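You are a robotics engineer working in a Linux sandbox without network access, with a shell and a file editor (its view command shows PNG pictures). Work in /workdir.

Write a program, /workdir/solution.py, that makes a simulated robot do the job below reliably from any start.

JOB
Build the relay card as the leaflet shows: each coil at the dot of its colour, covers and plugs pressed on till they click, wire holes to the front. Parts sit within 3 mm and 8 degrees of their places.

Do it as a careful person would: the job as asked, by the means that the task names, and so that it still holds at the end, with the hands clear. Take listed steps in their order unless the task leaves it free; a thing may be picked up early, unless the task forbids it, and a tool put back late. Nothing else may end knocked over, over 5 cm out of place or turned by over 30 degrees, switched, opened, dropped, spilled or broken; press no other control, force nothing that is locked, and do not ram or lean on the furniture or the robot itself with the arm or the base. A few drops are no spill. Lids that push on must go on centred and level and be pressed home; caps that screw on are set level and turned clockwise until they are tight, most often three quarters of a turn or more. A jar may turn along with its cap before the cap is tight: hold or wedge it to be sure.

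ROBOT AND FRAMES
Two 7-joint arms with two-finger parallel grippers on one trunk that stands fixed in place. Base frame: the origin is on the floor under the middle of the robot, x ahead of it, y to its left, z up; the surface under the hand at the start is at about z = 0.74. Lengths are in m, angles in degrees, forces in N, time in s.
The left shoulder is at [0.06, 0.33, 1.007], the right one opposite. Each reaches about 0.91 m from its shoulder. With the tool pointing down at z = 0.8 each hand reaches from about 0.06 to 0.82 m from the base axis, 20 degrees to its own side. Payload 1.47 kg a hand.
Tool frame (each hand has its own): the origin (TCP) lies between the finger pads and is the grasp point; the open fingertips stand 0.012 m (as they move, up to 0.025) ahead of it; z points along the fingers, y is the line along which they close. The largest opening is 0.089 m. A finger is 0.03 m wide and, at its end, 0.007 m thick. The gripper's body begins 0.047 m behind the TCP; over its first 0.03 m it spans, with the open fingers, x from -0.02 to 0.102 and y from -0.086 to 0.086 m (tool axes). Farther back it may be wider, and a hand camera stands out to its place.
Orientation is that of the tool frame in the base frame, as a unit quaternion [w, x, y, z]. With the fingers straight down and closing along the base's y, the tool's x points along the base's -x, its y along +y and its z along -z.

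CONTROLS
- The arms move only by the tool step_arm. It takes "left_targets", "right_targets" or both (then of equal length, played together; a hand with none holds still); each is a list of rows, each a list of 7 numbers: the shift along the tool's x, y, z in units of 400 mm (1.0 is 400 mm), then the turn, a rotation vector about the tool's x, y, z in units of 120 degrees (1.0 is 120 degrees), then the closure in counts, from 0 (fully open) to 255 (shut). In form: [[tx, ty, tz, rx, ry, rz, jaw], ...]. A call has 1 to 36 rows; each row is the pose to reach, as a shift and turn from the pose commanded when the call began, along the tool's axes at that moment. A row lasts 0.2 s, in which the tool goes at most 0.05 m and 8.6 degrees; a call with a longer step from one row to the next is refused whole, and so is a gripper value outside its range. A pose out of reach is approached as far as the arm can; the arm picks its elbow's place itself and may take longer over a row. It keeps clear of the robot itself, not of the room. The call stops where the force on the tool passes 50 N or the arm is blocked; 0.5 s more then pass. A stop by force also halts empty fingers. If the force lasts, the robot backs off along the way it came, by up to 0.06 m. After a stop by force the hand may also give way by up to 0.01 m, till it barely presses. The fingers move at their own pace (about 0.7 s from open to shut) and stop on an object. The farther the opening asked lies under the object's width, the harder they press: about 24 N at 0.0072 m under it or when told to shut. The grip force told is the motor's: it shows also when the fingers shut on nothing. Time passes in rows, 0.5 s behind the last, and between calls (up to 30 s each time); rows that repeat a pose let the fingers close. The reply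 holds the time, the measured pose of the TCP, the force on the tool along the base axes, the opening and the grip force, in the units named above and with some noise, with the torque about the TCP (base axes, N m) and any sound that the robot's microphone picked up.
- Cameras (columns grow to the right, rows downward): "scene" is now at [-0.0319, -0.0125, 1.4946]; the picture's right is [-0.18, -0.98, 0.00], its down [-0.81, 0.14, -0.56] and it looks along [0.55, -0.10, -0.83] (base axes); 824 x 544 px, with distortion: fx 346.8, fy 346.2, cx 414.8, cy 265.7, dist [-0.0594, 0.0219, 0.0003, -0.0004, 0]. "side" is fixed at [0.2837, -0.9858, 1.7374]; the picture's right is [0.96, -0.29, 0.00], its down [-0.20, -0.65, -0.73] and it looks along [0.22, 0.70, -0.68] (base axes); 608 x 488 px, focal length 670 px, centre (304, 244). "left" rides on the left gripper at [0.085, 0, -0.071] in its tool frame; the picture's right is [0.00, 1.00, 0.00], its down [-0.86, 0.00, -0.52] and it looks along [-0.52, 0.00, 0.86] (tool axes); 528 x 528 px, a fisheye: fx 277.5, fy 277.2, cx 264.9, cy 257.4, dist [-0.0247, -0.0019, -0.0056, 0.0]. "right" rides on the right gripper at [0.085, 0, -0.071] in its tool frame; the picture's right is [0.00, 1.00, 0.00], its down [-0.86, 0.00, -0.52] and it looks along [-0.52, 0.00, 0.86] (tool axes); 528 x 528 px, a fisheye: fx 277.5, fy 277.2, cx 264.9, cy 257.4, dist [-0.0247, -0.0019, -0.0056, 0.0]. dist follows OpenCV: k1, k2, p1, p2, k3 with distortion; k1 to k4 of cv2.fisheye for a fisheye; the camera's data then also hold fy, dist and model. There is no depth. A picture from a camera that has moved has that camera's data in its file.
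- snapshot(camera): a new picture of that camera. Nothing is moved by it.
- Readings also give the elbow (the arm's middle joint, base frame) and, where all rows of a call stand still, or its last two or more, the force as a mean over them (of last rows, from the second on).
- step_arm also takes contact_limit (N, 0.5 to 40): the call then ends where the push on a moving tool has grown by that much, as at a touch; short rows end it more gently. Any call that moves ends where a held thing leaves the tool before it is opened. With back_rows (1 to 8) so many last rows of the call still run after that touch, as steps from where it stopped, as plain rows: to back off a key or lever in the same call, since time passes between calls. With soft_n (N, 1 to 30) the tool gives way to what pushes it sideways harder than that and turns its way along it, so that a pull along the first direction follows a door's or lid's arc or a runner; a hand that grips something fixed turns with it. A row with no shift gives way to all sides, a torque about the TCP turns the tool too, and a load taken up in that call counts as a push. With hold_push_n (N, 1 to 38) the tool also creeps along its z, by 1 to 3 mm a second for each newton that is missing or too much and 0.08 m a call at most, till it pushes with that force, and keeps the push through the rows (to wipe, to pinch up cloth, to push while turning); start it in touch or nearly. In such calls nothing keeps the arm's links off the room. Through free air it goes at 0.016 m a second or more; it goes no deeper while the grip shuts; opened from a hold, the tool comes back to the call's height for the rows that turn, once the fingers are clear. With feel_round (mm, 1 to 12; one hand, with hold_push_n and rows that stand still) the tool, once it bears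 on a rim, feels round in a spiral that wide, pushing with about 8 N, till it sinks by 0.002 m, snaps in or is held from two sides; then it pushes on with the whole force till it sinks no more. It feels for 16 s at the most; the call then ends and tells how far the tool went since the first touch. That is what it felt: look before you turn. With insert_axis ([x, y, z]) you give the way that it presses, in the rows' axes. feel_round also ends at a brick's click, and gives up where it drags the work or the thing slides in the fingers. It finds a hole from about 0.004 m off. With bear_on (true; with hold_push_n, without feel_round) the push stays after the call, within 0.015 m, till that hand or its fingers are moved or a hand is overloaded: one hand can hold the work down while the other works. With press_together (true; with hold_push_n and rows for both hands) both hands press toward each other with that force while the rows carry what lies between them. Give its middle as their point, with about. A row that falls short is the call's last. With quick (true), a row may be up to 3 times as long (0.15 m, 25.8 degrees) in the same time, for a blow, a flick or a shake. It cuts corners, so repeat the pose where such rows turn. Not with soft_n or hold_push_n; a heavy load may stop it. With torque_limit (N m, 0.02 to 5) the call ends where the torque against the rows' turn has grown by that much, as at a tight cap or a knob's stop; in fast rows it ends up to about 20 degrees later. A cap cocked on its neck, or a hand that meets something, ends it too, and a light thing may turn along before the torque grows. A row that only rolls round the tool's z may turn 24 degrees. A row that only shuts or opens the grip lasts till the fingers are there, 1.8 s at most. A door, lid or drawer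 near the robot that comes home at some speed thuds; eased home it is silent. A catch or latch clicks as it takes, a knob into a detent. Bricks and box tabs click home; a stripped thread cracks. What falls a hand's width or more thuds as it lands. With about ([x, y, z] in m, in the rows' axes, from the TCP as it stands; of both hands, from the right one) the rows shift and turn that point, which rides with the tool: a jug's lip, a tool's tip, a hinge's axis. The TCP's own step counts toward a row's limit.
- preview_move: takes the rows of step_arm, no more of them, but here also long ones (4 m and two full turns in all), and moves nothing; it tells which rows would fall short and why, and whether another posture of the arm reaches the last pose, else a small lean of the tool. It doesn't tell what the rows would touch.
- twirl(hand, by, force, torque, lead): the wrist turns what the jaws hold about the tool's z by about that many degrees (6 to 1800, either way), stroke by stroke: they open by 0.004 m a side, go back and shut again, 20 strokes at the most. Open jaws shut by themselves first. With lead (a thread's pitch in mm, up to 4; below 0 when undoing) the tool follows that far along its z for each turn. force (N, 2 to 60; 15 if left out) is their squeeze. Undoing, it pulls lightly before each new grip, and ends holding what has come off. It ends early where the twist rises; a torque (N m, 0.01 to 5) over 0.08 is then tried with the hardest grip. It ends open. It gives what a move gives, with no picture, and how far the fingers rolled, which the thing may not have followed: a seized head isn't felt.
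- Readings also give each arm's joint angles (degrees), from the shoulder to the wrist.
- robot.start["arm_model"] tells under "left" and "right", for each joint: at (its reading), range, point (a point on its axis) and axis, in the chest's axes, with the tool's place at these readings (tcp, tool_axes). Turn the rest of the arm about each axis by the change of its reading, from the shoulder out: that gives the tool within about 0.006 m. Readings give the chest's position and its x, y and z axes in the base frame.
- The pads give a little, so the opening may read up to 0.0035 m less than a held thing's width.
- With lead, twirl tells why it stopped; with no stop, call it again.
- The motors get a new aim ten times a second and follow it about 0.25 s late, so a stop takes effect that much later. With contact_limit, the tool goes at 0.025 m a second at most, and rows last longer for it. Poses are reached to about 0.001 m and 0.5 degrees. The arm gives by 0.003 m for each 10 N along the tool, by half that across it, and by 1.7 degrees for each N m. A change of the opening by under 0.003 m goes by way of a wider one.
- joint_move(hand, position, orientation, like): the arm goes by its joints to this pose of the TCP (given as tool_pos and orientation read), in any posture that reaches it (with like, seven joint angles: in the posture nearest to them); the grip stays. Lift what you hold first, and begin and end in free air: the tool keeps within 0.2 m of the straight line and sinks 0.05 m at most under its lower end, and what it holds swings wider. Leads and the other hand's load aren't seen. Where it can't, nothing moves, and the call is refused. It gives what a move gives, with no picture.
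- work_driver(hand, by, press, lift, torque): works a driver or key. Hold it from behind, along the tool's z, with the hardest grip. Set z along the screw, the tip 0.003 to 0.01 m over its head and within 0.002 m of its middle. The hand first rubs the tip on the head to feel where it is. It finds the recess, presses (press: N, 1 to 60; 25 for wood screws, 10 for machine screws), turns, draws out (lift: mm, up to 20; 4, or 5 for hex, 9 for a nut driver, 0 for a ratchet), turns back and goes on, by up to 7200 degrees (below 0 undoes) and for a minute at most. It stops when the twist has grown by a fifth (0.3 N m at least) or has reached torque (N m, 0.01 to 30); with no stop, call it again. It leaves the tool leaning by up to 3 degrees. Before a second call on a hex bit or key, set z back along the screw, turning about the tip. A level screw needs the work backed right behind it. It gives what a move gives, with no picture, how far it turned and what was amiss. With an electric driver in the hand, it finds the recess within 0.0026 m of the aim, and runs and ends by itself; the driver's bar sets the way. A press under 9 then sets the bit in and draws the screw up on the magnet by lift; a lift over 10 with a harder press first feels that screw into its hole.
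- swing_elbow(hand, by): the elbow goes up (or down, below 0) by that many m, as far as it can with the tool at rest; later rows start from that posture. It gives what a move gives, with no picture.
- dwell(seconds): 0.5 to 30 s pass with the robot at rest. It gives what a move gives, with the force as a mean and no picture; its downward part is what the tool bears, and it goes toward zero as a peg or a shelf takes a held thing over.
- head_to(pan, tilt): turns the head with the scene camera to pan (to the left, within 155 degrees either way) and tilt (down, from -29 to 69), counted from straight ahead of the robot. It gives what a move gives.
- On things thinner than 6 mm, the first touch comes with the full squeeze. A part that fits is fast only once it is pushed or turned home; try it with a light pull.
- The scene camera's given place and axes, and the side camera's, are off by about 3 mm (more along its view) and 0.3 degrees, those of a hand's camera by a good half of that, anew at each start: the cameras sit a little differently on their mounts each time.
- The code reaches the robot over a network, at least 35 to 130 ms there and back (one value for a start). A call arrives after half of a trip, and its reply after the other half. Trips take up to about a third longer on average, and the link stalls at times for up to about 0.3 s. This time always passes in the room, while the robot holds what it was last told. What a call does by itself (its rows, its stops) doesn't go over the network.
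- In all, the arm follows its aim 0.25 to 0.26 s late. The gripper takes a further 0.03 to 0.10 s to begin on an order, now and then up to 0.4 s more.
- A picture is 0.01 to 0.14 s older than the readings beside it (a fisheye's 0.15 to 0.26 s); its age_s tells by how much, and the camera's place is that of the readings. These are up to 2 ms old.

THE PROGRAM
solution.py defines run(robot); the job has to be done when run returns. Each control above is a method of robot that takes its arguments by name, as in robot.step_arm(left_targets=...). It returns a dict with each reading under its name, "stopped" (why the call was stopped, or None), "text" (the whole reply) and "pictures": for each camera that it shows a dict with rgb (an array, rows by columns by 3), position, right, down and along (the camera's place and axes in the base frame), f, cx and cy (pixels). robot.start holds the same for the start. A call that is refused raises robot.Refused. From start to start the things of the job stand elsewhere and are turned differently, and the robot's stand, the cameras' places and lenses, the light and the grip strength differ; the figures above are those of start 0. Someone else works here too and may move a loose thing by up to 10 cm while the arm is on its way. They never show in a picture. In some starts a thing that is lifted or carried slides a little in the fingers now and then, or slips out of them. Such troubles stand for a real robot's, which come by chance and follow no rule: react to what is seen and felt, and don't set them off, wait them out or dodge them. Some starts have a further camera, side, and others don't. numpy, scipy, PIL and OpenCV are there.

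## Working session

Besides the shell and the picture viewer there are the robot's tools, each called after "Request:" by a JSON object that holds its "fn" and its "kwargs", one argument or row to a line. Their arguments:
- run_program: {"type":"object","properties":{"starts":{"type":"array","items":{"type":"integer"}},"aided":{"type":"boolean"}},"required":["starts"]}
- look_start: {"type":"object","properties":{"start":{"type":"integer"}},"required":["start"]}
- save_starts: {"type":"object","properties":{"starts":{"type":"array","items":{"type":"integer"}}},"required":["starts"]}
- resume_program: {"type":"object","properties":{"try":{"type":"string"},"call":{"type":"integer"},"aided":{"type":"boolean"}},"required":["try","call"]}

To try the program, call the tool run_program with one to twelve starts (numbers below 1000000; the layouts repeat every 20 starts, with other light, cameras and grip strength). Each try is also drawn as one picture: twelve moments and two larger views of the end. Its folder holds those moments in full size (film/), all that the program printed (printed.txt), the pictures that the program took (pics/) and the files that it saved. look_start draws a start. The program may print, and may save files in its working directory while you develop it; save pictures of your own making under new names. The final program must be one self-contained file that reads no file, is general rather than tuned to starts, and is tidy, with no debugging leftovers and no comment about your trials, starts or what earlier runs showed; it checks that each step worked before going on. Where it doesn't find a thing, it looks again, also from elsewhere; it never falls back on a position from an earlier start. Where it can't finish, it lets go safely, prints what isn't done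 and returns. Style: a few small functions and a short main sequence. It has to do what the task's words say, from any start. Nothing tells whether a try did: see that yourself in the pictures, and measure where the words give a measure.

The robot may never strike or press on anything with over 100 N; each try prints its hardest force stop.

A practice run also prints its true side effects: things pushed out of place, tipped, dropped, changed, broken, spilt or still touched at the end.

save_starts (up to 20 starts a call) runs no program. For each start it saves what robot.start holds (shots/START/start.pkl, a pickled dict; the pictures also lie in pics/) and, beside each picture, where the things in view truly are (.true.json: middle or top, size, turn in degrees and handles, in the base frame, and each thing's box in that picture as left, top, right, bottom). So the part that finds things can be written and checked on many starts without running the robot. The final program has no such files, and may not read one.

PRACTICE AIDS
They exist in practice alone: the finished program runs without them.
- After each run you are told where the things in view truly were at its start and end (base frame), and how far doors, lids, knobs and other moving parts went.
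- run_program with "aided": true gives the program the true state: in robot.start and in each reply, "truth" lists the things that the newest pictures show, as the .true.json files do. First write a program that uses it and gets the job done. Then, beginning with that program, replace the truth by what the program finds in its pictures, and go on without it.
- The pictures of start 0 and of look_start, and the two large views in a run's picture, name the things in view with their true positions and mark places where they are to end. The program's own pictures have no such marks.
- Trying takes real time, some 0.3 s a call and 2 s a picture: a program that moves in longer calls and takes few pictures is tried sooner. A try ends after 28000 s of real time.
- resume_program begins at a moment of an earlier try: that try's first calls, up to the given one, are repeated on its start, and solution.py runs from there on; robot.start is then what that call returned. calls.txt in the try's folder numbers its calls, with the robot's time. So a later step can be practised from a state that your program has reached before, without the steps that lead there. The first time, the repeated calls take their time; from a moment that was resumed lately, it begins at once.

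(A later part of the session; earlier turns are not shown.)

```bash
cd /workdir && cat src/a_geometry.py
```

```text
"""Builds the relay card: coils, armatures, covers, then plugs.

Each part is found by fitting its shape to hand camera pictures, gripped where the fingers
have room, set in by feel, and checked by its click or in a new picture.
Lengths are in mm, angles in degrees, poses are 4 x 4 matrices in the base frame.
"""
import functools
import itertools
import re
from collections import Counter, namedtuple

import cv2
import numpy as np
from numpy.linalg import inv, norm
from scipy.optimize import least_squares
from scipy.spatial.transform import Rotation


# ---------------------------------------------------------------- poses and shapes

def pose(shift=(0, 0, 0), turn=(0, 0, 0)):
    """Pose, or stack of poses, from a shift and a rotation vector."""
    shift, turn = np.broadcast_arrays(np.asarray(shift, float), np.asarray(turn, float))
    T = np.tile(np.eye(4), shift.shape[:-1] + (1, 1))
    T[..., :3, :3] = Rotation.from_rotvec(np.radians(turn)).as_matrix()
    T[..., :3, 3] = shift
    return T


def turn_of(T):
    return Rotation.from_matrix(T[..., :3, :3]).as_rotvec(degrees=True)


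def apply(T, points):
    return np.asarray(points) @ T[:3, :3].T + T[:3, 3]


def raised(T, height):
    return pose((0, 0, height)) @ T


def lean_of(T):
    """The angle between a pose's z and the upward vertical."""
    return np.degrees(np.arccos(np.clip(T[..., 2, 2], -1, 1)))


def unit(v):
    return v / (norm(v, axis=-1, keepdims=True) + 1e-9)


def lattice(*axes):
    return np.stack(np.meshgrid(*axes, indexing="ij"), -1).astype(float)


def rectangle(length, width, x=0, y=0):
    return np.array([(-1, -1), (1, -1), (1, 1), (-1, 1)]) * (length / 2, width / 2) + (x, y)


def circle(radius, x=0, y=0, corners=24):
    angle = np.arange(corners) * 2 * np.pi / corners
    return np.c_[x + radius * np.cos(angle), y + radius * np.sin(angle)]


def at_height(outline, z):
    return np.c_[outline, np.full(len(outline), z)]


def loop(corners):
    return list(zip(corners, np.roll(corners, -1, 0)))


class Prism:
    """An upright convex solid, with the name of its colour if that is telling; a shaded top doesn't show it."""

    def __init__(self, outline, bottom, top, colour=None, shaded=False):
        self.colour, self.shaded = colour, shaded
        self.foot, self.head = at_height(outline, bottom), at_height(outline, top)
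        self.low, self.high = self.foot.min(0), self.head.max(0)
        sides = unit(np.cross(np.roll(self.foot, -1, 0) - self.foot, (0, 0, 1)))
        self.normals = np.vstack([sides, (0, 0, 1), (0, 0, -1)])
        self.offsets = np.r_[(sides * self.foot).sum(1), top, -bottom]

    def lines(self):
        uprights = list(zip(self.foot, self.head)) if len(self.foot) == 4 else []
        return loop(self.foot) + loop(self.head) + uprights

    def patches(self, step):
        """Rows of point, normal and area that tile the surface."""
        def cuts(a, b):
            count = max(1, round(norm(b - a) / step))
            return np.linspace(a, b, 2 * count + 1)[1::2], norm(b - a) / count
        (xs, dx), (ys, dy), (zs, dz) = map(cuts, self.low, self.high)
        rows = [(*p[:2], z, *n, dz * cuts(a, b)[1]) for (a, b), n in zip(loop(self.foot), self.normals)
                for p in cuts(a, b)[0] for z in zs]
        for x, y in itertools.product(xs, ys):
            if (self.normals[:-2] @ (x, y, 0) < self.offsets[:-2]).all():
                rows += [(x, y, self.high[2], 0, 0, 1, dx * dy), (x, y, self.low[2], 0, 0, -1, dx * dy)]
        return np.array([row for row in rows if not (self.shaded and row[5] > 0)])

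    def hides(self, points, eye):
        slope = (eye - points) @ self.normals.T
        crossing = (self.offsets - 0.1 - points @ self.normals.T) / np.where(slope == 0, 1e-9, slope)
        return np.where(slope < 0, crossing, 0).max(1) < np.where(slope >= 0, crossing, 1).min(1)


def boxes(T, prisms):
    """The boxes round some prisms at a pose: for each, the map into its frame and its half size."""
    return np.float32([np.c_[inv(T @ pose((p.low + p.high) / 2))[:3], (p.high - p.low) / 2] for p in prisms])


def gaps(solids, points):
    """How far the nearest of the points is from each box; under 0 if it is inside."""
    local = solids[..., :3] @ np.float32(points).reshape(-1, 3).T + solids[..., 3:4]
    return (abs(local) - solids[..., 4:]).max(1).min(1)


SIGHTS = unit(np.array([v for v in lattice(*[range(-4, 5)] * 3).reshape(-1, 3) if abs(v).max() == 4]))
COLOURS = ("orange", "purple", "white", "green", "clear")


class Shape:
    """Sample points on the edges and coloured faces of some prisms and of marks on them."""

    def __init__(self, prisms, marks=(), step=2.0, contrast=1.0):
        self.prisms, self.contrast = prisms, contrast
        lines = [(*line, 0) for p in prisms for line in p.lines()]
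        lines += [(*line, 1) for mark in marks for line in loop(mark)]
        rows = []
        for a, b, is_mark in lines:
            count = max(1, round(norm(b - a) / step))
            rows += [(*p, *(b - a) / count, is_mark) for p in np.linspace(a, b, 2 * count + 1)[1::2]]
        rows = np.array(rows, np.float32)
        self.edges, self.runs, self.is_mark = rows[:, :3], rows[:, 3:6], rows[:, 6] > 0
        rows = np.array([(*row, COLOURS.index(p.colour)) for p in prisms if p.colour
                         for row in p.patches(1.5 * step)], np.float32).reshape(-1, 8)
        self.normals, self.areas, self.colours = rows[:, 3:6], rows[:, 3:6] * rows[:, 6:7], rows[:, 7].astype(int)
        self.glossy = np.isin(np.take(COLOURS, self.colours), ("white", "purple"))
        self.points = np.vstack([self.edges, rows[:, :3]])
        self.middle = (prisms[0].low + prisms[0].high) / 2
        self.seen_from = np.array([self.visible(self.points, self.middle + 160 * s) for s in SIGHTS])
        lengths, areas = self.weights(SIGHTS)
        self.length, self.area = lengths.sum(1).mean(), areas.sum(1).mean() + 1e-9

    def visible(self, points, eye):
        return ~np.any([p.hides(points, eye) for p in self.prisms], 0)

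    def mirroring(self, poses):
        """Which face samples mirror the ground at these poses, and so may not show their own colour."""
        return self.glossy & (np.float32(poses[..., 2, :3]) @ self.normals.T < 0.5)

    def weights(self, sights):
        """Edge length and face area that each sample shows from these directions."""
        seen, count = self.seen_from[(sights @ SIGHTS.T).argmax(1)], len(self.edges)
        lengths = np.sqrt(abs((self.runs ** 2).sum(1) - (sights @ self.runs.T) ** 2))
        return seen[:, :count] * lengths, seen[:, count:] * np.maximum(sights @ self.areas.T, 0)


# ---------------------------------------------------------------- the kit
# The card's frame has its origin in the middle of the board's top and x toward the back.
# A part's frame has its origin under it, and the card's axes once the part is in its seat.

class Kind(Shape):
    """A sort of part: its shape, the box that is gripped and its seat at a relay."""

    def __init__(self, name, prisms, marks, grip, depth, seat, entry, two_way=False, clicks=False,
                 set_down=((0, 0, 0),), corners=(), hopeless=-0.1, **look):
        super().__init__(prisms, marks, **look)
        self.name, self.seat, self.two_way, self.clicks = name, seat, two_way, clicks
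        self.sides = pose(turn=[(0, 0, yaw) for yaw in (0, 180, 90, 270, *corners)])  # to be held by, or to lie on
        self.grip = np.array(grip, float)  # size of the gripped box, which lies round the middle
        self.depth = depth                 # how far the fingertips should pass the middle
        self.entry = entry                 # height over its seat at which it can first touch
        self.set_down = set_down           # leans from which it comes to stand when it is let go
        self.hopeless = hopeless           # a standing fit so poor that no toppled part lies there either


def coil(colour):
    flange = np.clip(circle(14.1), (-12, -13), (12, 13))
    prisms = [Prism(circle(9.7), 1.4, 17.6, "orange"), Prism(flange, 17.6, 19, colour),
              Prism(flange, 0, 1.4, colour, shaded=colour == "white")]
    marks = [at_height(rectangle(7.6, 7.6), z) for z in (0, 19)] + [at_height(rectangle(9.3, 25.6), 19)]
    return Kind(colour + " coil", prisms, marks,
                grip=(24, 26, 19), depth=1, seat=(14, 0, 8), entry=20, two_way=True,
                corners=(40, 140, 220, 320), hopeless=-0.35, contrast=0.88)


COILS = {colour: coil(colour) for colour in ("white", "purple")}
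ARMATURE = Kind("armature",
                [Prism(rectangle(12.2, 13.8), 2.7, 12.8, "orange"), Prism(rectangle(31, 21.6, 5.8), 0, 2.7)],
                [at_height(rectangle(3.8, 9.3, 15.5), z) for z in (0, 2.7)],
                grip=(12, 14, 10), depth=3.5, seat=(14.3, 0, 28.5), entry=8,
                set_down=[(0, 0, 0), *at_height(circle(25, corners=4), 0)], hopeless=-np.inf, contrast=1.2)
COVER = Kind("cover", [Prism(rectangle(45.2, 34.5), 0, 41.6, "clear")], [],
             grip=(46, 35, 42), depth=0, seat=(19, 0, 4), entry=27, two_way=True, clicks=True, step=4.0, contrast=0.65)
PLUG = Kind("plug",
            [Prism(rectangle(14.8, 17.7), 8.2, 24, "green"), Prism(rectangle(7, 14, 1.5), 0, 8.2, "green")],
            [np.roll(at_height(rectangle(3.7, 5, y, 13.8), -7.4), 1, 1) for y in (-5.3, 0, 5.3)]
            + [at_height(circle(1.7, 1, y, 6), 24) for y in (-5.3, 0, 5.3)],
            grip=(15, 18, 16), depth=5, seat=(-39.5, 0, 1), entry=8, clicks=True,
            set_down=[(0, -1.5, 0)], step=1.7, contrast=0.68)
KINDS = (*COILS.values(), ARMATURE, COVER, PLUG)
TURNED_OVER = pose(2 * COVER.middle, (180, 0, 0))

# A cue is a patch that gives a part away; the first of its colours has to show.
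Cue = namedtuple("Cue", "kind colours size most", defaults=[16])
CUES = [Cue(kind, colours, kind.grip) for kind, colours in zip(
    KINDS, [("orange", "white"), ("purple", "orange"), ("orange",), ("clear",), ("green",)])]
ARMATURE_UNDERSIDE = Cue(ARMATURE, ("clear", "white"), (18, 24), most=50)

RELAYS, DOT_X, MAT_Z, TABLE_Z = (90, 30, -30, -90), -15.5, -3, -12
CARD_HEIGHT = 740 - TABLE_Z
CARD = Shape([Prism(rectangle(110, 260), MAT_Z, 0)]
             + [Prism(rectangle(length, width, x, y), bottom, top) for y in RELAYS
                for length, width, x, bottom, top in [(49, 37.6, 19, 0, 4), (41, 30, 19, 4, 8),
                                                      (7, 7, 14, 8, 28), (2, 20, 29.7, 8, 28),
                                                      (2, 8, 29.7, 28, 36), (13.2, 20, -38, 0, 8)]]
             + [Prism(rectangle(8, 196, x), MAT_Z, 6) for x in (-59, 59)]
             + [Prism(rectangle(60, 8, 0, y), MAT_Z, 6) for y in (-134, 134)],
             [at_height(circle(8.2, DOT_X, y), 0) for y in RELAYS]
             + [at_height(circle(3.15, x, y, 16), 0) for x in (-49, 49) for y in (-124, 124)], step=10.0)
LEAFLET = Shape([Prism(rectangle(2, 422), 0, 303, "white")],
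                [np.roll(at_height(rectangle(404, 258, 0, 138), -1), 1, 1)], step=20.0, contrast=1.3)
LEAFLET_ROOM = [Prism(rectangle(176, 432, 82), -5, 308)]  # with its stand and a margin
GROUND = [Prism(rectangle(110, 260), -99, 0), Prism(rectangle(280, 600, -40), -99, MAT_Z),
          Prism(rectangle(3000, 3000), -200, TABLE_Z)]
TRAY = (GROUND
        + [Prism(rectangle(28, 14, -110, y), MAT_Z, 5) for y in (85, 140, 195, 250)]
        + [Prism(rectangle(14, 21, -128.5, y), MAT_Z, 4.5) for y in (-60, -110, -160, -210)]
        + [Prism(rectangle(6.5, 6.5, x, y), MAT_Z, 5) for x in (0, 55) for y in (200, 255)])


class Part:
    """A kind at a pose, with how well the pictures agree."""

    def __init__(self, kind, T, score=1.0):
        self.kind, self.pose, self.score, self.middle = kind, T, score, apply(T, kind.middle)

    def distance(self, other):
        return norm(self.middle - other.middle)

    def cuts_into(self, other):
        return gaps(boxes(other.pose, other.kind.prisms), apply(self.pose, self.kind.points)).min() < -4.5
```

```bash
cd /workdir && cat src/b_vision.py
```

```text
# ---------------------------------------------------------------- pictures

DISTANCE_UNIT = 0.19  # pixels per count in the maps of distances


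def tip_reach(opening):
    """How far the fingertips stand ahead of the TCP."""
    return np.sqrt(55 ** 2 - (opening / 2 - 9) ** 2) - 30.2


def hand_boxes(opening):
    """Opposite corners, in the tool frame, of the pads, their backs, the knuckles, body and camera."""
    y, z = opening / 2, tip_reach(opening)
    finger = [((-15, y, z - 38), (15, y + 7, z)), ((-9, y, z - 40), (9, y + 13, z - 6.5)),
              ((-14, y, z - 56), (14, y + 26, z - 39)), ((-9, y, z - 80), (9, min(y + 49, 86), z - 52))]
    fingers = [np.array(box) * (1, side, 1) for box in finger for side in (1, -1)]
    return fingers + [np.array(box) for box in [((-32, -53, -70), (32, 53, -45)),
                                                ((-60, -53, -200), (45, 53, -70)),
                                                ((45, -19, -110), (105, 19, -59))]]


def ramp(value, low, high):
    return np.clip((value - low) / (high - low), 0, 1)


class View:
    """A picture with its camera model and its maps of colours and edges.

    The correction is a shift and turn of the camera and changes of its f, cx and cy.
    """

    def __init__(self, picture, card=None, correction=np.zeros(9), tool=None, opening=None):
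        self.picture = picture
        self.mount = pose(np.multiply(picture["position"], 1000),
                          turn_of(np.array([picture[k] for k in ("right", "down", "along")]).T))
        self.correct(correction)
        rgb = picture["rgb"].astype(np.float32)
        self.valid = np.ones(rgb.shape[:2], np.float32)
        if tool is not None:
            self.mask_hand(tool, opening)
        rgb = cv2.GaussianBlur(rgb / self.grey(rgb, card), (0, 0), 0.55)
        self.map_colours(rgb)
        self.map_edges(rgb)

    def correct(self, correction):
        self.pose, self.lens = self.mount @ pose(correction[:3], correction[3:6]), correction[6:]
        return self

    def pixels(self, local):
        """Pixels of points given in the camera's frame."""
        p, k = self.picture, [float(v) for v in self.picture["dist"]]
        df, du, dv = map(float, self.lens)
        x, y, z = np.moveaxis(local, -1, 0)
        radius = np.hypot(x, y) + 1e-6
        angle = np.arctan2(radius, z)
        if p["model"] != "fisheye":
            angle, k = np.tan(np.minimum(angle, 1.1)), (k[0], k[1], k[4], 0)
        square = angle * angle
        scale = angle * (1 + square * (k[0] + square * (k[1] + square * (k[2] + square * k[3])))) / radius
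        return np.stack([p["cx"] + du + (p["f"] + df) * scale * x, p["cy"] + dv + (p["fy"] + df) * scale * y], -1)

    def project(self, points):
        return self.pixels(apply(inv(self.pose), points))

    def sample(self, image, points):
        """Values of an image at a grid of points of the base frame."""
        return cv2.remap(image, self.project(points).astype(np.float32), None, cv2.INTER_LINEAR)

    def mask_hand(self, tool, opening):
        lit = cv2.medianBlur(self.picture["rgb"].max(2), 9) > 6
        self.valid *= cv2.fillConvexPoly(np.zeros_like(self.valid), cv2.convexHull(cv2.findNonZero(lit * np.uint8(1))), 1)
        for low, high in hand_boxes(opening)[:-2]:
            corners = lattice(*np.linspace(low, high, 3).T).reshape(-1, 3)
            outline = cv2.convexHull(self.project(apply(tool, corners)).round().astype(np.int32))
            cv2.fillConvexPoly(self.valid, outline, 0)
        self.valid = cv2.erode(self.valid, np.ones((5, 5)), borderValue=0)

    def grey(self, rgb, card):
        """The commonest bluish tint where the mat lies, or else the colour of the picture's greyest parts."""
        if card is not None:
            mat = apply(card, lattice(range(-170, 100, 10), range(-290, 300, 10), [MAT_Z])[:, :, 0])
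            seen = self.sample(self.valid, mat) > 0.99
            seen[10:25, 15:44] = False
            if seen.sum() > 30:
                samples = self.sample(cv2.blur(rgb, (3, 3)), mat)[seen] + 1
                tints = np.log(samples[:, 2] / samples[:, 1])
                alike = abs(tints - tints[tints >= np.percentile(tints, 40), None]) < 0.012
                return np.median(samples[alike[alike.sum(1).argmax()]], 0) - 1
        spread = np.ptp(rgb, axis=2) / (rgb.max(2) + 1)
        return np.median(rgb[(spread < 0.3) & (rgb.max(2) > 60) & (rgb.max(2) < 250)], 0)

    def map_colours(self, rgb):
        r, g, b = np.moveaxis(np.log(cv2.GaussianBlur(rgb, (0, 0), 0.6) + 0.06), -1, 0)
        red, blue, warm, vivid = r - g, b - g, r - b, np.exp(g) - np.exp(np.maximum(r, b))
        around = cv2.morphologyEx(np.maximum(g, 0), cv2.MORPH_OPEN, np.ones((71, 71)))
        maps = dict(
            orange=ramp(warm, 0.35, 0.6) * ramp(red, -0.05, 0.05),
            purple=ramp(np.minimum(red, blue), 0.07, 0.2),
            white=ramp(g - around, 0.05, 0.15) * ramp(np.hypot(red, blue), 0.3, 0.2),
            green=ramp(-np.maximum(red, blue), 0.13, 0.24) * (0.68 + 0.32 * ramp(vivid, 0.24, 0.36)),
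            clear=ramp(abs(warm), 0.025, 0.055) * ramp(abs(warm + 0.17), 0.47, 0.39)
            * ramp(abs(blue + 0.1), 0.14, 0.09) * ramp(abs(g + 0.3), 0.7, 0.55))
        maps["clear"] = np.max([maps["clear"], maps["orange"] / 2, maps["purple"] / 2], 0)  # these show through
        self.colours = np.float16([maps[name] for name in COLOURS])

    def colour(self, name):
        return self.colours[COLOURS.index(name)] * self.valid

    def map_edges(self, rgb):
        """Keeps the picture's slopes, and the distances to the nearest edge in each of eight directions."""
        mixed = rgb @ np.float32([(0.33, 0.5, 1.2), (0.34, -1, 0), (0.33, 0.5, -1.2)])
        du, dv = (cv2.Scharr(mixed, -1, *order, scale=100) for order in ((1, 0), (0, 1)))
        self.slopes = np.int16(du), np.int16(dv)
        angle = np.arctan2(2 * (du * dv).sum(2), (du * du - dv * dv).sum(2)) / 2
        strength = np.sqrt((du * du + dv * dv).sum(2))
        edges = cv2.Canny(np.int16(strength * np.cos(angle)), np.int16(strength * np.sin(angle)), 47, 79,
                          L2gradient=True) > 0
        self.distances = np.array([cv2.convertScaleAbs(cv2.distanceTransform(
            np.uint8(~(edges & (abs(np.sin(angle - i * np.pi / 8)) > 0.92))), cv2.DIST_L2, 3) / DISTANCE_UNIT)
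            for i in range(8)])

    def match_edges(self, shape, T, reach):
        """Indices of the shape's edge samples, the pixels of the edges found near them, their normals."""
        index = np.flatnonzero(shape.visible(shape.edges, apply(inv(T), self.pose[:3, 3])))
        at = self.project(apply(T, shape.edges[index]))
        normals = unit(self.project(apply(T, (shape.edges + 0.1 * shape.runs)[index])) - at)[:, ::-1] * (1, -1)
        steps = np.arange(-reach - 0.5, reach + 0.6, 0.5)
        line = np.float32(at[:, None] + steps[:, None] * normals[:, None])
        strength = norm(sum(cv2.remap(slope, line, None, cv2.INTER_CUBIC) * normals[:, None, i:i + 1]
                            for i, slope in enumerate(self.slopes)), axis=2)
        before, here, after = strength[:, :-2], strength[:, 1:-1], strength[:, 2:]
        peaks = (here > before) & (here >= after) & (here > 41)
        best = (peaks * np.sqrt(here) * np.exp(-(steps[1:-1] / reach) ** 2)).argmax(1)
        before, here, after, found = (a[np.arange(len(best)), best] for a in (before, here, after, peaks))
        offset = steps[best + 1] + 0.25 * (after - before) / np.maximum(2 * here - before - after, 1e-9)
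        found &= cv2.remap(self.valid, line, None, cv2.INTER_NEAREST).min(1) > 0
        return index[found], (at + offset[:, None] * normals)[found], normals[found]

    def misses(self, shape, T, match):
        index, pixels, normals = match
        return ((self.project(apply(T, shape.edges[index])) - pixels) * normals).sum(1)

    def evidence(self, shape, poses, slack):
        """For each pose: the edge length in view, that found within slack mm, and the vote on its colours."""
        poses = np.reshape(poses, (-1, 4, 4))
        local = np.float32(inv(self.pose) @ poses)
        turn, shift = local[:, :3, :3].transpose(0, 2, 1), local[:, None, :3, 3]
        middle = np.float32(shape.middle) @ turn + shift[:, 0]
        lengths, areas = shape.weights(-unit(np.einsum("kij,kj->ki", turn, middle)))
        u, v = np.moveaxis(np.clip(self.pixels(shape.points @ turn + shift) + 0.5, 0,
                                   np.subtract(self.valid.shape[::-1], 1)).astype(np.int32), -1, 0)
        stretch = self.pixels(middle[0] + np.eye(3, dtype=np.float32)) - self.pixels(middle[0])
        runs, count = shape.runs @ (turn @ stretch), len(shape.edges)
        way = np.rint(np.arctan2(runs[..., 1], runs[..., 0]) * (8 / np.pi)).astype(np.int32) % 8
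        on_edges, on_faces = (v[:, :count], u[:, :count]), (v[:, count:], u[:, count:])
        off = self.distances[way, *on_edges] * np.float32(DISTANCE_UNIT / max(slack * norm(stretch) / 1.4, 1.3))
        lengths = lengths * self.valid[on_edges]
        colours = np.maximum(self.colours[shape.colours, *on_faces], np.float32(0.45) * shape.mirroring(poses))
        votes = areas * self.valid[on_faces] * (colours - 0.5)
        return lengths.sum(1), (lengths * np.exp(-off ** 2 / 2)).sum(1), votes.sum(1)


# ---------------------------------------------------------------- fitting shapes to pictures

FOUND, SURE = 0.58, 0.8  # agreements at which a part is likely, and certain


def agreement(shape, poses, views, slack=0.6):
    """How well edges and colours fit: about 1 for a part in plain sight, under 0 for none."""
    shown, found, votes = np.mean([view.evidence(shape, poses, slack) for view in views], 0)
    return ((found - 0.4 * shown) / shape.length + votes / shape.area) / shape.contrast


def shows(views, kind, T, margin):
    """Whether the views show a part at this pose, and by some margin better than anywhere just beside it."""
    shifts = np.vstack([(0, 0, 0)] + [at_height(circle(radius, corners=12), 0) for radius in (4.5, 7, 11)])
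    scores = agreement(kind, pose(shifts) @ T, views, 1)
    return scores[0] > max(scores[1:].max() + margin, 0.05)


def nudged(shape, poses, steps, axes):
    """The poses shifted, and turned about the shape's middle, by steps along the given axes."""
    steps = np.asarray(steps)
    change = pose(steps[..., :3] @ axes.T, steps[..., 3:] @ axes.T)
    middle = poses[..., :3, :3] @ shape.middle + poses[..., :3, 3]
    change[..., :3, 3] += middle - np.einsum("...ij,...j->...i", change[..., :3, :3], middle)
    return change @ poses


def climb(shape, seeds, views, spread, axes=np.eye(3)):
    """Improves the most promising seeds by ever smaller random steps; returns the best few."""
    random, slack = np.random.default_rng(0), max(spread[:3])
    scores = agreement(shape, seeds, views, slack)
    for keep, scale in [(20, 1), (14, 0.8), (10, 0.6), (7, 0.45), (5, 0.3), (3, 0.2)]:
        seeds = seeds[np.argsort(-scores)[:keep]]
        brood = min(150, 280 // len(seeds))
        steps = random.normal(size=(len(seeds), brood, 6)) * (random.random((len(seeds), brood, 6)) < 0.6)
        steps[:, 0] = 0
        tries = nudged(shape, np.repeat(seeds, brood, 0), steps.reshape(-1, 6) * spread * scale, axes)
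        scores = agreement(shape, tries, views, slack * scale * 0.8).reshape(-1, brood)
        seeds, scores = tries[np.arange(len(seeds)) * brood + scores.argmax(1)], scores.max(1)
    return seeds[np.argsort(-scores)]


def refine(shape, start, views, freedom=(5, 5, 5, 20, 20, 20), axes=np.eye(3)):
    """Pulls the shape's edges onto those of the pictures, each way as far as its freedom allows."""
    step = np.zeros(6)
    for reach in (3, 2.5, 2, 1.5, 1.5):
        poses = nudged(shape, start, step + 0.01 * np.eye(7, 6, -1), axes)
        matches = [view.match_edges(shape, poses[0], reach) for view in views]
        misses = np.array([np.concatenate([v.misses(shape, T, m) for v, m in zip(views, matches)]) for T in poses])
        slopes, prior, change = (misses[1:] - misses[0]) / 0.01, 1 / np.square(freedom), np.zeros(6)
        for _ in range(3):
            weighted = slopes / (1 + ((misses[0] + change @ slopes) * 3 / reach) ** 2)
            change = -np.linalg.solve(weighted @ slopes.T + np.diag(prior), weighted @ misses[0] + prior * step)
        step += change
    return nudged(shape, start, step, axes)


def aligned(shape, T, direction):
    """The pose turned so that its nearest axis lies along the direction, and the angle that took."""
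    along = direction @ T[:3, :3]
    axis = abs(along).argmax()
    angle = np.degrees(np.arccos(min(abs(along[axis]), 1)))
    turn = unit(np.cross(T[:3, axis] * np.sign(along[axis]), direction)) * angle
    return nudged(shape, T, (0, 0, 0, *turn), np.eye(3)), angle


def settle(kind, T, views):
    """The part refined from a rough pose; one that is nearly level is taken to be level."""
    T = refine(kind, T, views)
    level, lean = aligned(kind, T, np.array([0, 0, 1]))
    if lean < 6:
        T = refine(kind, level, views, (5, 5, 5, 0.001, 0.001, 20))
    return Part(kind, T, agreement(kind, T, views)[0] + 0.03 * (lean < 6) + 0.03 * (T[2, 2] > 0.7))


def allowance(part, views):
    """A factor that makes up for the colour that a toppled part hides from the views."""
    kind, sights = part.kind, unit(apply(inv(part.pose), [view.pose[:3, 3] for view in views]))
    usual, shown = (kind.weights(s)[1].mean(0) for s in (SIGHTS[SIGHTS[:, 2] > 0.7], sights))
    return max((usual.sum() + kind.area) / (shown[~kind.mirroring(part.pose)].sum() + kind.area), 1)


FACES_DOWN = pose(turn=[(0, 0, 0), (90, 0, 0), (-90, 0, 0), (0, 90, 0), (0, -90, 0), (180, 0, 0)])
TOPPLED = np.vstack([pose(turn=at_height(circle(lean, corners=4), 0)) for lean in (60, 90, 115, 150)] + [FACES_DOWN[5:]])
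YAWS = pose(turn=[(0, 0, yaw) for yaw in range(0, 360, 15)])
LEANS = pose(turn=np.vstack([(0, 0, 0), at_height(circle(24, corners=6), 0)]))
ALL_WAYS = pose(turn=Rotation.from_quat(np.random.default_rng(0).normal(size=(1500, 4))).as_rotvec(degrees=True))


def fit_part(guess, views, card, thorough):
    """The best fit of a part near a guess: standing level or, if thorough, also leaning or turned over."""
    kind = guess.kind

    def search(place, attitudes, lean, anchor=kind.middle):
        seeds = (place @ attitudes @ pose(-anchor)).reshape(-1, 4, 4)
        return climb(kind, seeds, views, [kind.grip.max() / 12 + 1] * 3 + [lean, lean, 8])[:2]

    def best_of(poses, count):
        fits = [settle(kind, T, views) for T in poses[np.argsort(-agreement(kind, poses, views))[:count]]]
        for fit in fits:
            fit.score += 0.06 * min(gaps(boxes(card, GROUND), apply(fit.pose, kind.edges)).min() + 2, 0)
        return max(fits, key=lambda fit: fit.score)

    place = pose(guess.middle + [(0, 0, 3), (0, 0, -5)]).reshape(2, 1, 1, 4, 4)
    fit = best_of(search(place, YAWS, 0), 2)
    if thorough and (fit.score > kind.hopeless or guess.score):
        toppled = [search(place, YAWS[:, None] @ TOPPLED, 10, anchor) for anchor in (kind.middle, kind.edges.mean(0))]
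        fit = best_of(np.vstack([[fit.pose, guess.pose], search(place, LEANS[:, None] @ YAWS, 8), *toppled,
                                 search(guess.pose, pose(kind.middle), 4)]), 3)
    if thorough and 0.2 < fit.score < SURE:
        fit = best_of(np.vstack([[fit.pose], search(pose(fit.middle), ALL_WAYS, 8)]), 3)
    if thorough and fit.score * allowance(fit, views) > 0.4:
        middle = fit.pose @ pose(kind.middle)
        fit = best_of(np.vstack([[fit.pose]] + [search(middle, face @ YAWS[::6], 4) for face in FACES_DOWN]), 5)
    return Part(kind, fit.pose, fit.score * allowance(fit, views))


def guesses_by(cue, views, card, area):
    """Yields guesses at parts wherever the views agree on a cue, in an area of the card's frame."""
    plane = apply(card, lattice(np.arange(*area[0], 2), np.arange(*area[1], 2), [cue.kind.middle[2]])[:, :, 0])
    lifts = lattice([0], [0], np.arange(TABLE_Z, 35, 4.5))[0, 0]
    window, names = [int(min(cue.size) / 4) * 2 + 1] * 2, cue.colours
    images = [ramp(np.dstack([view.valid, view.colour(names[0]), np.max([*map(view.colour, names)], 0)]), 0.68, 1)
              for view in views]

    def votes_at(grid):
        valid, main, every = np.moveaxis([cv2.blur(view.sample(image, grid), window)
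                                          for view, image in zip(views, images)], -1, 0)
        seen = valid > 0.9
        main, every = seen * main, (seen * every).sum(0) / np.maximum(seen.sum(0), 2)
        twice_seen = np.sort(main, 0)[-2]
        return cv2.blur(every * np.minimum(15 * twice_seen, 1) + main.mean(0) / 4, window)

    votes = np.array([votes_at(plane + lift) for lift in lifts])
    for _ in range(cue.most):
        level, row, column = np.unravel_index(votes.argmax(), votes.shape)
        if votes[level, row, column] < 0.32:
            return
        yield Part(cue.kind, pose(plane[row, column] + lifts[level] - cue.kind.middle), score=0)
        votes[:, norm(plane - plane[row, column], axis=-1) < 0.75 * max(cue.size) + 3] = 0


def best_views(views, spot):
    """The three nearest views that show a spot, and any that are about as near as the nearest."""
    around = lattice((-8, 0, 8), (-8, 0, 8), [0])[:, :, 0] + spot
    costs = [norm(view.pose[:3, 3] - spot) - 500 * view.sample(view.valid, around).mean() for view in views]
    return [view for view, cost in zip(views, costs) if cost <= max(*sorted(costs)[:3], min(costs) + 25)]


def find_parts(views, card, guesses, known, wanted, lacking=()):
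    """The parts that there are near some guesses, other than those known; in doubt, those of a lacking kind.

    Those that plainly stand need no thorough fit, unless they are of the wanted kind.
    """
    parts = list(known)

    def rivals(new):
        return [p for p in parts if not (new.kind is COVER and p in known and not p.kind.clicks)]  # it is hollow

    def apart(new):
        return all(norm((new.middle - p.middle) * (1, 1, 0.8)) > 0.45 * (new.kind.grip.min() + p.kind.grip.min())
                   for p in rivals(new))

    for thorough, least in ((False, 0.92), (True, FOUND)):
        fits = [fit_part(guess, best_views(views, guess.middle), card, thorough or guess.kind is wanted)
                for guess in filter(apart, guesses)]
        for fit in sorted(fits, key=lambda part: -part.score - 0.12 * (part.kind in lacking)):
            if fit.score > least and apart(fit) and not any(map(fit.cuts_into, rivals(fit))):
                parts.append(fit)
    return parts[len(known):]


def find_card(view, height):
    """The card's rough pose in a picture of the whole table, or None."""
    grid = lattice(range(150, 900, 2), range(-600, 600, 2), [height])[:, :, 0]
    green = np.uint8(view.sample(view.colour("green"), grid) > 0.5)
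    outlines = cv2.findContours(cv2.morphologyEx(green, cv2.MORPH_CLOSE, np.ones((7, 7))),
                                cv2.RETR_EXTERNAL, cv2.CHAIN_APPROX_SIMPLE)[0]
    for outline in outlines:
        (v, u), sides, angle = cv2.minAreaRect(outline)
        if 110 < max(sides) < 145 and 38 < min(sides) < 70:
            yaw = -angle + (0 if sides[0] > sides[1] else 90)
            seeds = pose(grid[round(u), round(v)], [(0, 0, yaw), (0, 0, yaw + 180)])
            return climb(CARD, seeds, [view], (4, 4, 0, 0, 0, 1))[0]
    return None


def find_leaflet(view, card):
    """The pose, in the card's frame, of the leaflet that leans back somewhere behind it; or None."""
    x, y, yaw = lattice(range(120, 400, 20), range(-400, 401, 20), range(-30, 31, 6)).reshape(-1, 3).T
    seeds = card @ pose(at_height(np.c_[x, y], TABLE_Z), np.outer(yaw, (0, 0, 1))) @ pose(turn=(0, 30, 0))
    T = climb(LEAFLET, seeds, [view], (10, 10, 0, 0, 0, 3))[0]
    return inv(card) @ T if agreement(LEAFLET, T, [view], 6) > SURE else None


def calibrate(views_by_camera, card):
    """The card's pose and a correction for each camera, from the card's dots and pads; or None."""
    def marks_in(view):
        T = refine(CARD, climb(CARD, card[None], [view], (4, 4, 1.5, 0, 0, 1))[0], [view], (5, 5, 5, 1, 1, 3))
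        match = view.match_edges(CARD, T, 2)
        return [column[CARD.is_mark[match[0]]] for column in match]

    def unpack(x):
        return card @ pose(x[:3], (0, 0, x[3])), x[4:].reshape(-1, 9)

    def misses(x):
        T, corrections = unpack(x)
        prior = corrections / (2, 2, 3, 0.25, 0.25, 0.25, 1, 1, 1)
        return np.concatenate([view.correct(corrections[camera]).misses(CARD, T, match)
                               for camera, view, match in matches] + [np.repeat(0.1 * prior, 25)])

    matches = [(camera, view, marks_in(view)) for camera, views in enumerate(views_by_camera) for view in views]
    rough = least_squares(misses, np.zeros(4 + 9 * len(views_by_camera)), loss="soft_l1")
    fit = least_squares(misses, rough.x, loss="cauchy", f_scale=0.3)
    good = len(fit.fun) > 500 * len(views_by_camera) and np.percentile(abs(fit.fun), 75) < 1
    return unpack(fit.x) if good else None
```

```bash
cd /workdir && cat src/c_arm.py src/d_bench.py
```

```text
# ---------------------------------------------------------------- arms

DOWN, CAMERA, WIDEST = pose(turn=(0, 180, 0)), np.array([85, 0, -71]), 89
TUG, TOUCH, LIGHT_PULL = 1.4, 4, 12  # newtons
UNCLEAR = None  # a catch was heard both to take and to let go
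BY_FEEL = {"contact_limit", "hold_push_n"}


class Setback(Exception):
    """A step didn't go as it should."""


@functools.lru_cache
def hand_points(opening):
    """Points all over the hand, closer together on the fingers."""
    grids = [lattice(*map(np.linspace, low, high, np.int32(abs(high - low) / (4 if high[2] > 0 else 14) + 2)))
             for low, high in hand_boxes(opening)]
    return np.vstack([grid.reshape(-1, 3) for grid in grids])


def viewpoint(camera, yaw, tilt=0):
    """The tool's pose that puts its camera at a place, looking ahead along the yaw."""
    return pose(camera, (0, 0, yaw)) @ pose(turn=(0, -tilt, 0)) @ DOWN @ pose(-CAMERA)


class Arm:
    """One arm: its newest readings, its joints' geometry and its moves."""

    def __init__(self, robot, name):
        self.robot, self.name, self.side = robot, name, 1 if name == "left" else -1
        model = {key: np.array(value) for key, value in robot.start["arm_model"][name].items()}
        self.zero, self.axes = model["at"], model["axis"]
        self.low, self.high = model["range"].T + [(8, 8, 120, 43, 8, 8, 4), (-8, -8, -120, -2, -8, -8, -4)]
        self.pivots, tcp = (1000 * (model[key] + robot.start["chest position"]) for key in ("point", "tcp"))
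        self.home = pose(tcp, turn_of(model["tool_axes"].T))
        self.correction, self.asked_opening, self.clicked = np.zeros(9), WIDEST, False
        self.note(robot.start)
        self.aim = self.tool

    def note(self, reply):
        def read(key):
            return np.array(reply[f"{self.name}_{key}"])
        turn = Rotation.from_quat(np.roll(read("orientation"), -1)).as_rotvec(degrees=True)
        self.tool, self.joints = pose(1000 * read("tool_pos"), turn), read("joint angles")
        self.opening, self.force = 1000 * read("gripper_width"), read("contact_force")
        sounds = set(re.findall(r"\b(snap|pop)\b", reply["text"].partition("heard:")[2]))
        if sounds:
            self.clicked = "snap" in sounds if len(sounds) == 1 else UNCLEAR
        return reply

    def forward(self, joints):
        """The tool's pose at these joint angles, and how it changes with each of them."""
        links = pose(self.pivots, self.axes * (joints - self.zero)[:, None]) @ pose(-self.pivots)
        chain = list(itertools.accumulate(links, np.matmul))
        tool = chain[-1] @ self.home
        axes = np.array([T[:3, :3] @ axis for T, axis in zip(chain, self.axes)])
        levers = tool[:3, 3] - list(map(apply, chain, self.pivots))
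        return tool, np.c_[np.radians(np.cross(axes, levers)), axes].T

    def solve(self, target, joints):
        """Joint angles near the given ones that reach a pose well within their limits, or None."""
        for _ in range(30):
            tool, slopes = self.forward(joints)
            miss = np.r_[target[:3, 3] - tool[:3, 3], turn_of(target @ inv(tool))]
            if norm(miss) < 0.3:
                joints = np.r_[joints[:6], (joints[6] + 180) % 360 - 180]
                return joints if ((self.low < joints) & (joints < self.high)).all() else None
            step = slopes.T @ np.linalg.solve(slopes @ slopes.T + 0.01 * np.eye(6), miss)
            joints = joints + step * min(1, 15 / abs(step).max())
        return None

    def posture(self, target):
        """Joint angles that reach a pose with the elbow up, or None."""
        x, y, _ = target[:3, 3] - self.pivots[0]
        bearing = np.degrees(np.arctan2(y, x))
        yaw = np.degrees(np.arctan2(-target[1, 0] - target[0, 1], target[1, 1] - target[0, 0]))
        return self.solve(target, np.array([-self.side * bearing, 10, 0, 125, 0, 45, self.side * (yaw - bearing) - 180]))

    def command(self, control, target, **arguments):
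        """Runs a control toward a pose and keeps track of the pose that is then commanded."""
        reply = self.note(control(**arguments))
        self.aim = self.tool if reply["stopped"] or "hold_push_n" in arguments else target
        if reply["stopped"] and ("left the tool" in reply["stopped"] or not arguments.keys() & BY_FEEL):
            raise Setback(reply["stopped"])
        miss = norm((self.tool - self.aim)[:3, 3])
        if miss > 4:
            self.aim = self.tool
        if miss > 15:
            raise Setback(f"the {self.name} arm fell short")
        return reply

    def move(self, target, opening=None, rest=0, **options):
        """Goes straight to a pose, slowly if by feel, and rests there for some rows."""
        self.asked_opening = self.asked_opening if opening is None else opening
        change = inv(self.aim) @ target
        shift, turn = change[:3, 3], turn_of(change)
        count = min(int(max(norm(shift) / (3.5 if options else 22), norm(turn) / 5)) + 1, 30)
        shares = np.r_[np.sin(np.linspace(0, np.pi / 2, count + 1)[1:]) ** 2, np.ones(rest)]
        jaw = round(255 * (1 - self.asked_opening / WIDEST))
        rows = [np.r_[share * shift / 400, share * turn / 120, jaw].tolist() for share in shares]
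        return self.command(self.robot.step_arm, target, **{self.name + "_targets": rows}, **options)

    def sink(self, height):
        """Goes straight down to a height, or till something is touched."""
        return self.move(raised(self.aim, height - self.aim[2, 3]), contact_limit=TOUCH)

    def tug(self):
        """Tries with a light pull whether the held part has clicked home."""
        start = self.aim
        self.move(raised(start, 4), rest=6)
        self.clicked = self.force[2] < -TUG
        self.move(start, contact_limit=LIGHT_PULL)
        return self.clicked

    def swing(self, way, postures):
        """Rises to the first pose of a way and goes on by the joints; tells whether the robot took that way."""
        if way[0][2, 3] > self.aim[2, 3] + 1:
            self.move(way[0])
        for T, joints in zip(way[1:], postures[1:]):
            turn = np.roll(Rotation.from_matrix(T[:3, :3]).as_quat(), 1)
            try:
                self.command(self.robot.joint_move, T, hand=self.name, position=(T[:3, 3] / 1000).tolist(),
                             orientation=turn.tolist(), like=joints.tolist())
            except self.robot.Refused:
                return False
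        return True

    def travel(self, target, solids, opening=None, load=np.zeros((0, 3))):
        """Goes up, across and down to a pose, as low as the solids allow; if need be, with the arm drawn in."""
        points = np.vstack([hand_points(round(max(self.opening, opening or 0))), load])
        heights = np.array([0, 12, 25, 40, 55, 70, 90, 120, 160, 220]) + min(self.aim[2, 3], target[2, 3])
        drawn_in = pose((330, 200 * self.side, 900), (0, 0, 160 * self.side)) @ DOWN
        for height, stops in itertools.product(heights, ([target], [drawn_in, target])):
            way = [raised(T, max(0, height - T[2, 3])) for T in (self.aim, *stops)]
            postures = [self.solve(way[0], self.joints) if height > self.aim[2, 3] else self.joints,
                        *map(self.posture, way[1:])]
            if any(joints is None for joints in postures):
                continue
            passed = np.linspace(postures[:-1], postures[1:], 20).reshape(-1, 7)
            if all(gaps(solids, apply(self.forward(joints)[0], points)).min() > 3 for joints in passed):
                if self.swing(way, postures):
                    return self.move(target, opening, rest=2)
        raise Setback("there is no free way")

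    def look(self, card):
        picture = self.robot.snapshot(camera=self.name)["pictures"][self.name]
        return View(picture, card, self.correction, self.tool, self.opening)


# ---------------------------------------------------------------- the bench

SHOULDERS = boxes(np.eye(4), [Prism(rectangle(150, 150, 60, y), 0, 1100) for y in (330, -330)])


class Bench:
    """What is known of the table: the card, the tall things round it and the parts."""

    def __init__(self, robot):
        self.robot, self.arms = robot, [Arm(robot, "left"), Arm(robot, "right")]
        self.arm, self.card, self.leaflet, self.setbacks, self.cover_lost = None, None, None, 0, False
        self.seats, self.seated, self.loose, self.failed_grips, self.tall = [], [], [], [], SHOULDERS

    def set_card(self, card):
        self.card, self.tall = card, np.vstack([SHOULDERS, boxes(card @ self.leaflet, LEAFLET_ROOM)])

    def empty_seats(self):
        return [seat for seat in self.seats if seat not in self.seated]

    def arms_in_turn(self):
        return sorted(self.arms, key=lambda arm: arm is not self.arm)

    def place(self, part):
        return apply(inv(self.card), part.middle)

    def solids(self, without=None):
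        return np.vstack([self.tall, boxes(self.card, CARD.prisms + TRAY)]
                         + [boxes(p.pose, p.kind.prisms) for p in self.loose + self.seated if p is not without])

    def obstacles(self):
        """What a hand has to pass over: all that lies on the table, and a lost cover that may lie on the relays."""
        layers = [Prism(rectangle(3000, 3000), -99, 48), Prism(rectangle(100, 280, 19), 0, 92)][:1 + self.cover_lost]
        return np.vstack([self.tall, boxes(pose((0, 0, CARD_HEIGHT)) if self.card is None else self.card, layers)]
                         + [boxes(p.pose, p.kind.prisms) for p in self.loose if self.place(p)[2] > 25])

    def travel(self, target, opening=None, **load):
        self.arm.travel(target, self.obstacles(), opening, **load)

    def park(self):
        if self.arm:
            self.travel(pose((350, self.arm.side * 480, 1000), (0, 0, self.arm.side * 90)) @ DOWN, 0)
        self.arm = None

    def use(self, arm):
        """Makes an arm the working one, once the other is out of its way."""
        if arm is not self.arm:
            self.park()
            self.arm = arm

    def can_reach(self, arm, tool):
        """Whether an arm takes a pose with ease, its hand and wrist clear of tall things and the other shoulder."""
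        wrist = apply(tool, (0, 0, -270))
        if (norm((wrist - arm.pivots[0] * (1, -1, 1))[:2]) < 280
                or gaps(self.tall, wrist)[-1] < 65
                or gaps(self.tall, apply(tool, hand_points(40))).min() < 5):
            return False
        joints = arm.posture(tool)
        return joints is not None and abs(joints[6]) < 165

    def can_look(self, arm, tool):
        return gaps(self.obstacles(), apply(tool, hand_points(0))).min() > 4 and self.can_reach(arm, tool)

    def look_from(self, tools):
        views = []
        for tool in tools:
            if self.can_look(self.arm, tool):
                self.travel(tool, 0)
                views.append(self.arm.look(self.card))
        return views

    def find_card(self):
        """Finds the card and the leaflet with the head's camera."""
        for arm in self.arms:
            self.use(arm)
        self.park()
        for pan, tilt in ((0, 55), (20, 50), (-20, 50), (0, 65)):
            self.robot.head_to(pan=pan, tilt=tilt)
            picture = self.robot.snapshot(camera="scene")["pictures"]["scene"]
            card = find_card(View(picture), CARD_HEIGHT)
            self.leaflet = None if card is None else find_leaflet(View(picture, card), card)
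            if self.leaflet is not None:
                return self.set_card(card)
        raise Setback("the card and its leaflet aren't in sight")

    def look_round_card(self, arm, turn):
        self.use(arm)
        middle = apply(self.card, (-5, 35 * arm.side, 0))
        return self.look_from(
            viewpoint(apply(pose(middle, (0, 0, yaw * arm.side + turn)), camera), yaw * arm.side + turn, tilt)
            for yaw, camera, tilt in [(20, (-50, 0, 165), 0), (90, (-135, 0, 135), 25),
                                      (180, (-45, 0, 165), 0), (260, (-135, 0, 135), 25)])

    def measure_card(self):
        """Measures the card, and the errors of the hands' cameras, from all sides; returns those views."""
        views = {arm: [] for arm in self.arms}
        for turn in (0, 25, -20):
            for arm in self.arms:
                views[arm] += self.look_round_card(arm, turn)
            result = min(map(len, views.values())) > 2 and calibrate(views.values(), self.card)
            if result:
                card, corrections = result
                self.set_card(card)
                for arm, correction in zip(self.arms, corrections):
                    arm.correction = correction
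                return [view.correct(arm.correction) for arm in self.arms for view in views[arm]]
        raise Setback("the card can't be measured")

    def lacking(self, least=SURE):
        """The kinds of which the card needs more than have been seen that clearly."""
        return Counter(p.kind for p in self.seats) - Counter(p.kind for p in self.loose + self.seated if p.score > least)

    def update(self, views, area, wanted=None):
        """Replaces the loose parts in an area of the card's frame by those that the views show.

        A cover's open side doesn't show, so it is taken to face the way it was last known to.
        """
        def inside(part):
            return all(low + 10 < value < high - 10 for value, (low, high) in zip(self.place(part), area))
        expected = [part for part in self.loose if inside(part) and part is not wanted] + ([wanted] if wanted else [])
        cues = CUES + [ARMATURE_UNDERSIDE] if self.setbacks and ARMATURE in self.lacking() else CUES
        guesses = [guess for cue in cues for guess in guesses_by(cue, views, self.card, area)
                   if gaps(self.tall, guess.middle).min() > -5]
        found = find_parts(views, self.card, guesses + expected, self.seated, wanted and wanted.kind, self.lacking())
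        for old, new in itertools.product(expected, found):
            if old.kind is new.kind is COVER and old.distance(new) < 25 and old.pose[:3, 2] @ new.pose[:3, 2] < -0.7:
                new.pose = new.pose @ TURNED_OVER
        self.loose = found + [old for old in self.loose
                              if not inside(old) and all(old.distance(new) > 12 for new in found)]
        self.loose = [part for part in self.loose if part.score > SURE or part.kind in self.lacking()]
        self.cover_lost &= COVER in self.lacking(FOUND)

    def survey(self, arm):
        """Looks over an arm's half of the table, from other places after each setback."""
        self.use(arm)
        shift = (0, 40, -30)[self.setbacks % 3]
        places = [(20, -70), (-150, -70), (-150, 70), (20, 70), (20, 200), (-150, 200), (-150, 310), (20, 310)]
        views = self.look_from(viewpoint(apply(self.card, (x + shift / 2, (y + shift) * arm.side, 195)), 90 * arm.side)
                               for x, y in places)
        self.update(views, [(-320, 240), sorted((-20 * arm.side, 480 * arm.side))])

    def looks_at(self, spot):
        """Yields pairs of close views of a spot, each from another side, and in another order after each setback."""
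        yaws = np.roll([90, 180, 270, 0, 135, 225, 315, 45, 22, 338], -self.setbacks)
        for (tilt, height), arm, yaw in itertools.product(itertools.product((0, 20, 35), (152, 195)),
                                                          self.arms_in_turn(), yaws):
            above = pose((*spot[:2], self.card[2, 3] + height), (0, 0, yaw * arm.side))
            tools = [viewpoint(apply(above, (-80 - 2.2 * tilt, aside, -0.6 * tilt)), yaw * arm.side, tilt)
                     for aside in (55, -55)]
            if all(self.can_look(arm, tool) for tool in tools):
                self.use(arm)
                yield self.look_from(sorted(tools, key=lambda tool: norm((tool - arm.tool)[:3, 3])))

    def area_round(self, spot):
        return [(middle - 55, middle + 55) for middle in apply(inv(self.card), spot)[:2]]

    def measure(self, part):
        """A loose part as close views show it now, and those views. A doubtful or toppled one gets more of them."""
        views, seen = [], None
        for pair in itertools.islice(self.looks_at(part.middle), 3):
            views += pair
            self.update(views, self.area_round(part.middle), part)
            seen = min((other for other in self.loose if other.kind is part.kind and part.distance(other) < 30),
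                       key=part.distance, default=None)
            if seen and seen.score > SURE and (lean_of(seen.pose) < 45 or len(views) > 2):
                break
        if not (views and seen):
            raise Setback(f"the {part.kind.name} is no longer where it was")
        return seen, views

    def inspect(self):
        """Checks the uppermost parts that no click holds; one not seen in its seat counts as missing."""
        views = [self.arm.look(self.card)]
        uppermost = {round(self.place(part)[1]): part for part in self.seated}
        for part in (part for part in uppermost.values() if not part.kind.clicks):
            for views in itertools.chain([views], itertools.islice(self.looks_at(part.middle), 3)):
                seen = settle(part.kind, part.pose, views)
                if (seen.score > 0.5 and shows(views, part.kind, seen.pose, 0.1) and part.distance(seen) < 3
                        and norm(turn_of(seen.pose @ inv(part.pose))) < 6):
                    break
            else:
                self.seated.remove(part)

    def take_stock(self):
        """After a setback: checks the card, then searches the table and between the relays for what is missing."""
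        self.cover_lost = COVER in self.lacking(FOUND)
        self.inspect()
        for arm in self.arms_in_turn():
            if self.lacking():
                self.survey(arm)
        for spot in apply(self.card, [(15, y, 0) for y in (60, 0, -60)]):
            if self.lacking():
                for views in itertools.islice(self.looks_at(spot), 1):
                    self.update(views, self.area_round(spot))


def seats_of(views, card):
    """All parts at their places on the card, in the leaflet's order; a coil has the colour of its dot."""
    def coil_at(y):
        dot = apply(card, lattice(DOT_X + np.arange(-4, 5), y + np.arange(-4, 5), [0])[:, :, 0])
        purple = max(view.sample(view.colour("purple"), dot).mean() for view in views)
        return COILS["purple" if purple > 0.5 else "white"]
    order = [(coil_at(y), y) for y in RELAYS] + list(itertools.product((ARMATURE, COVER, PLUG), RELAYS))
    return [Part(kind, card @ pose(np.add(kind.seat, (0, y, 0)))) for kind, y in order]
```

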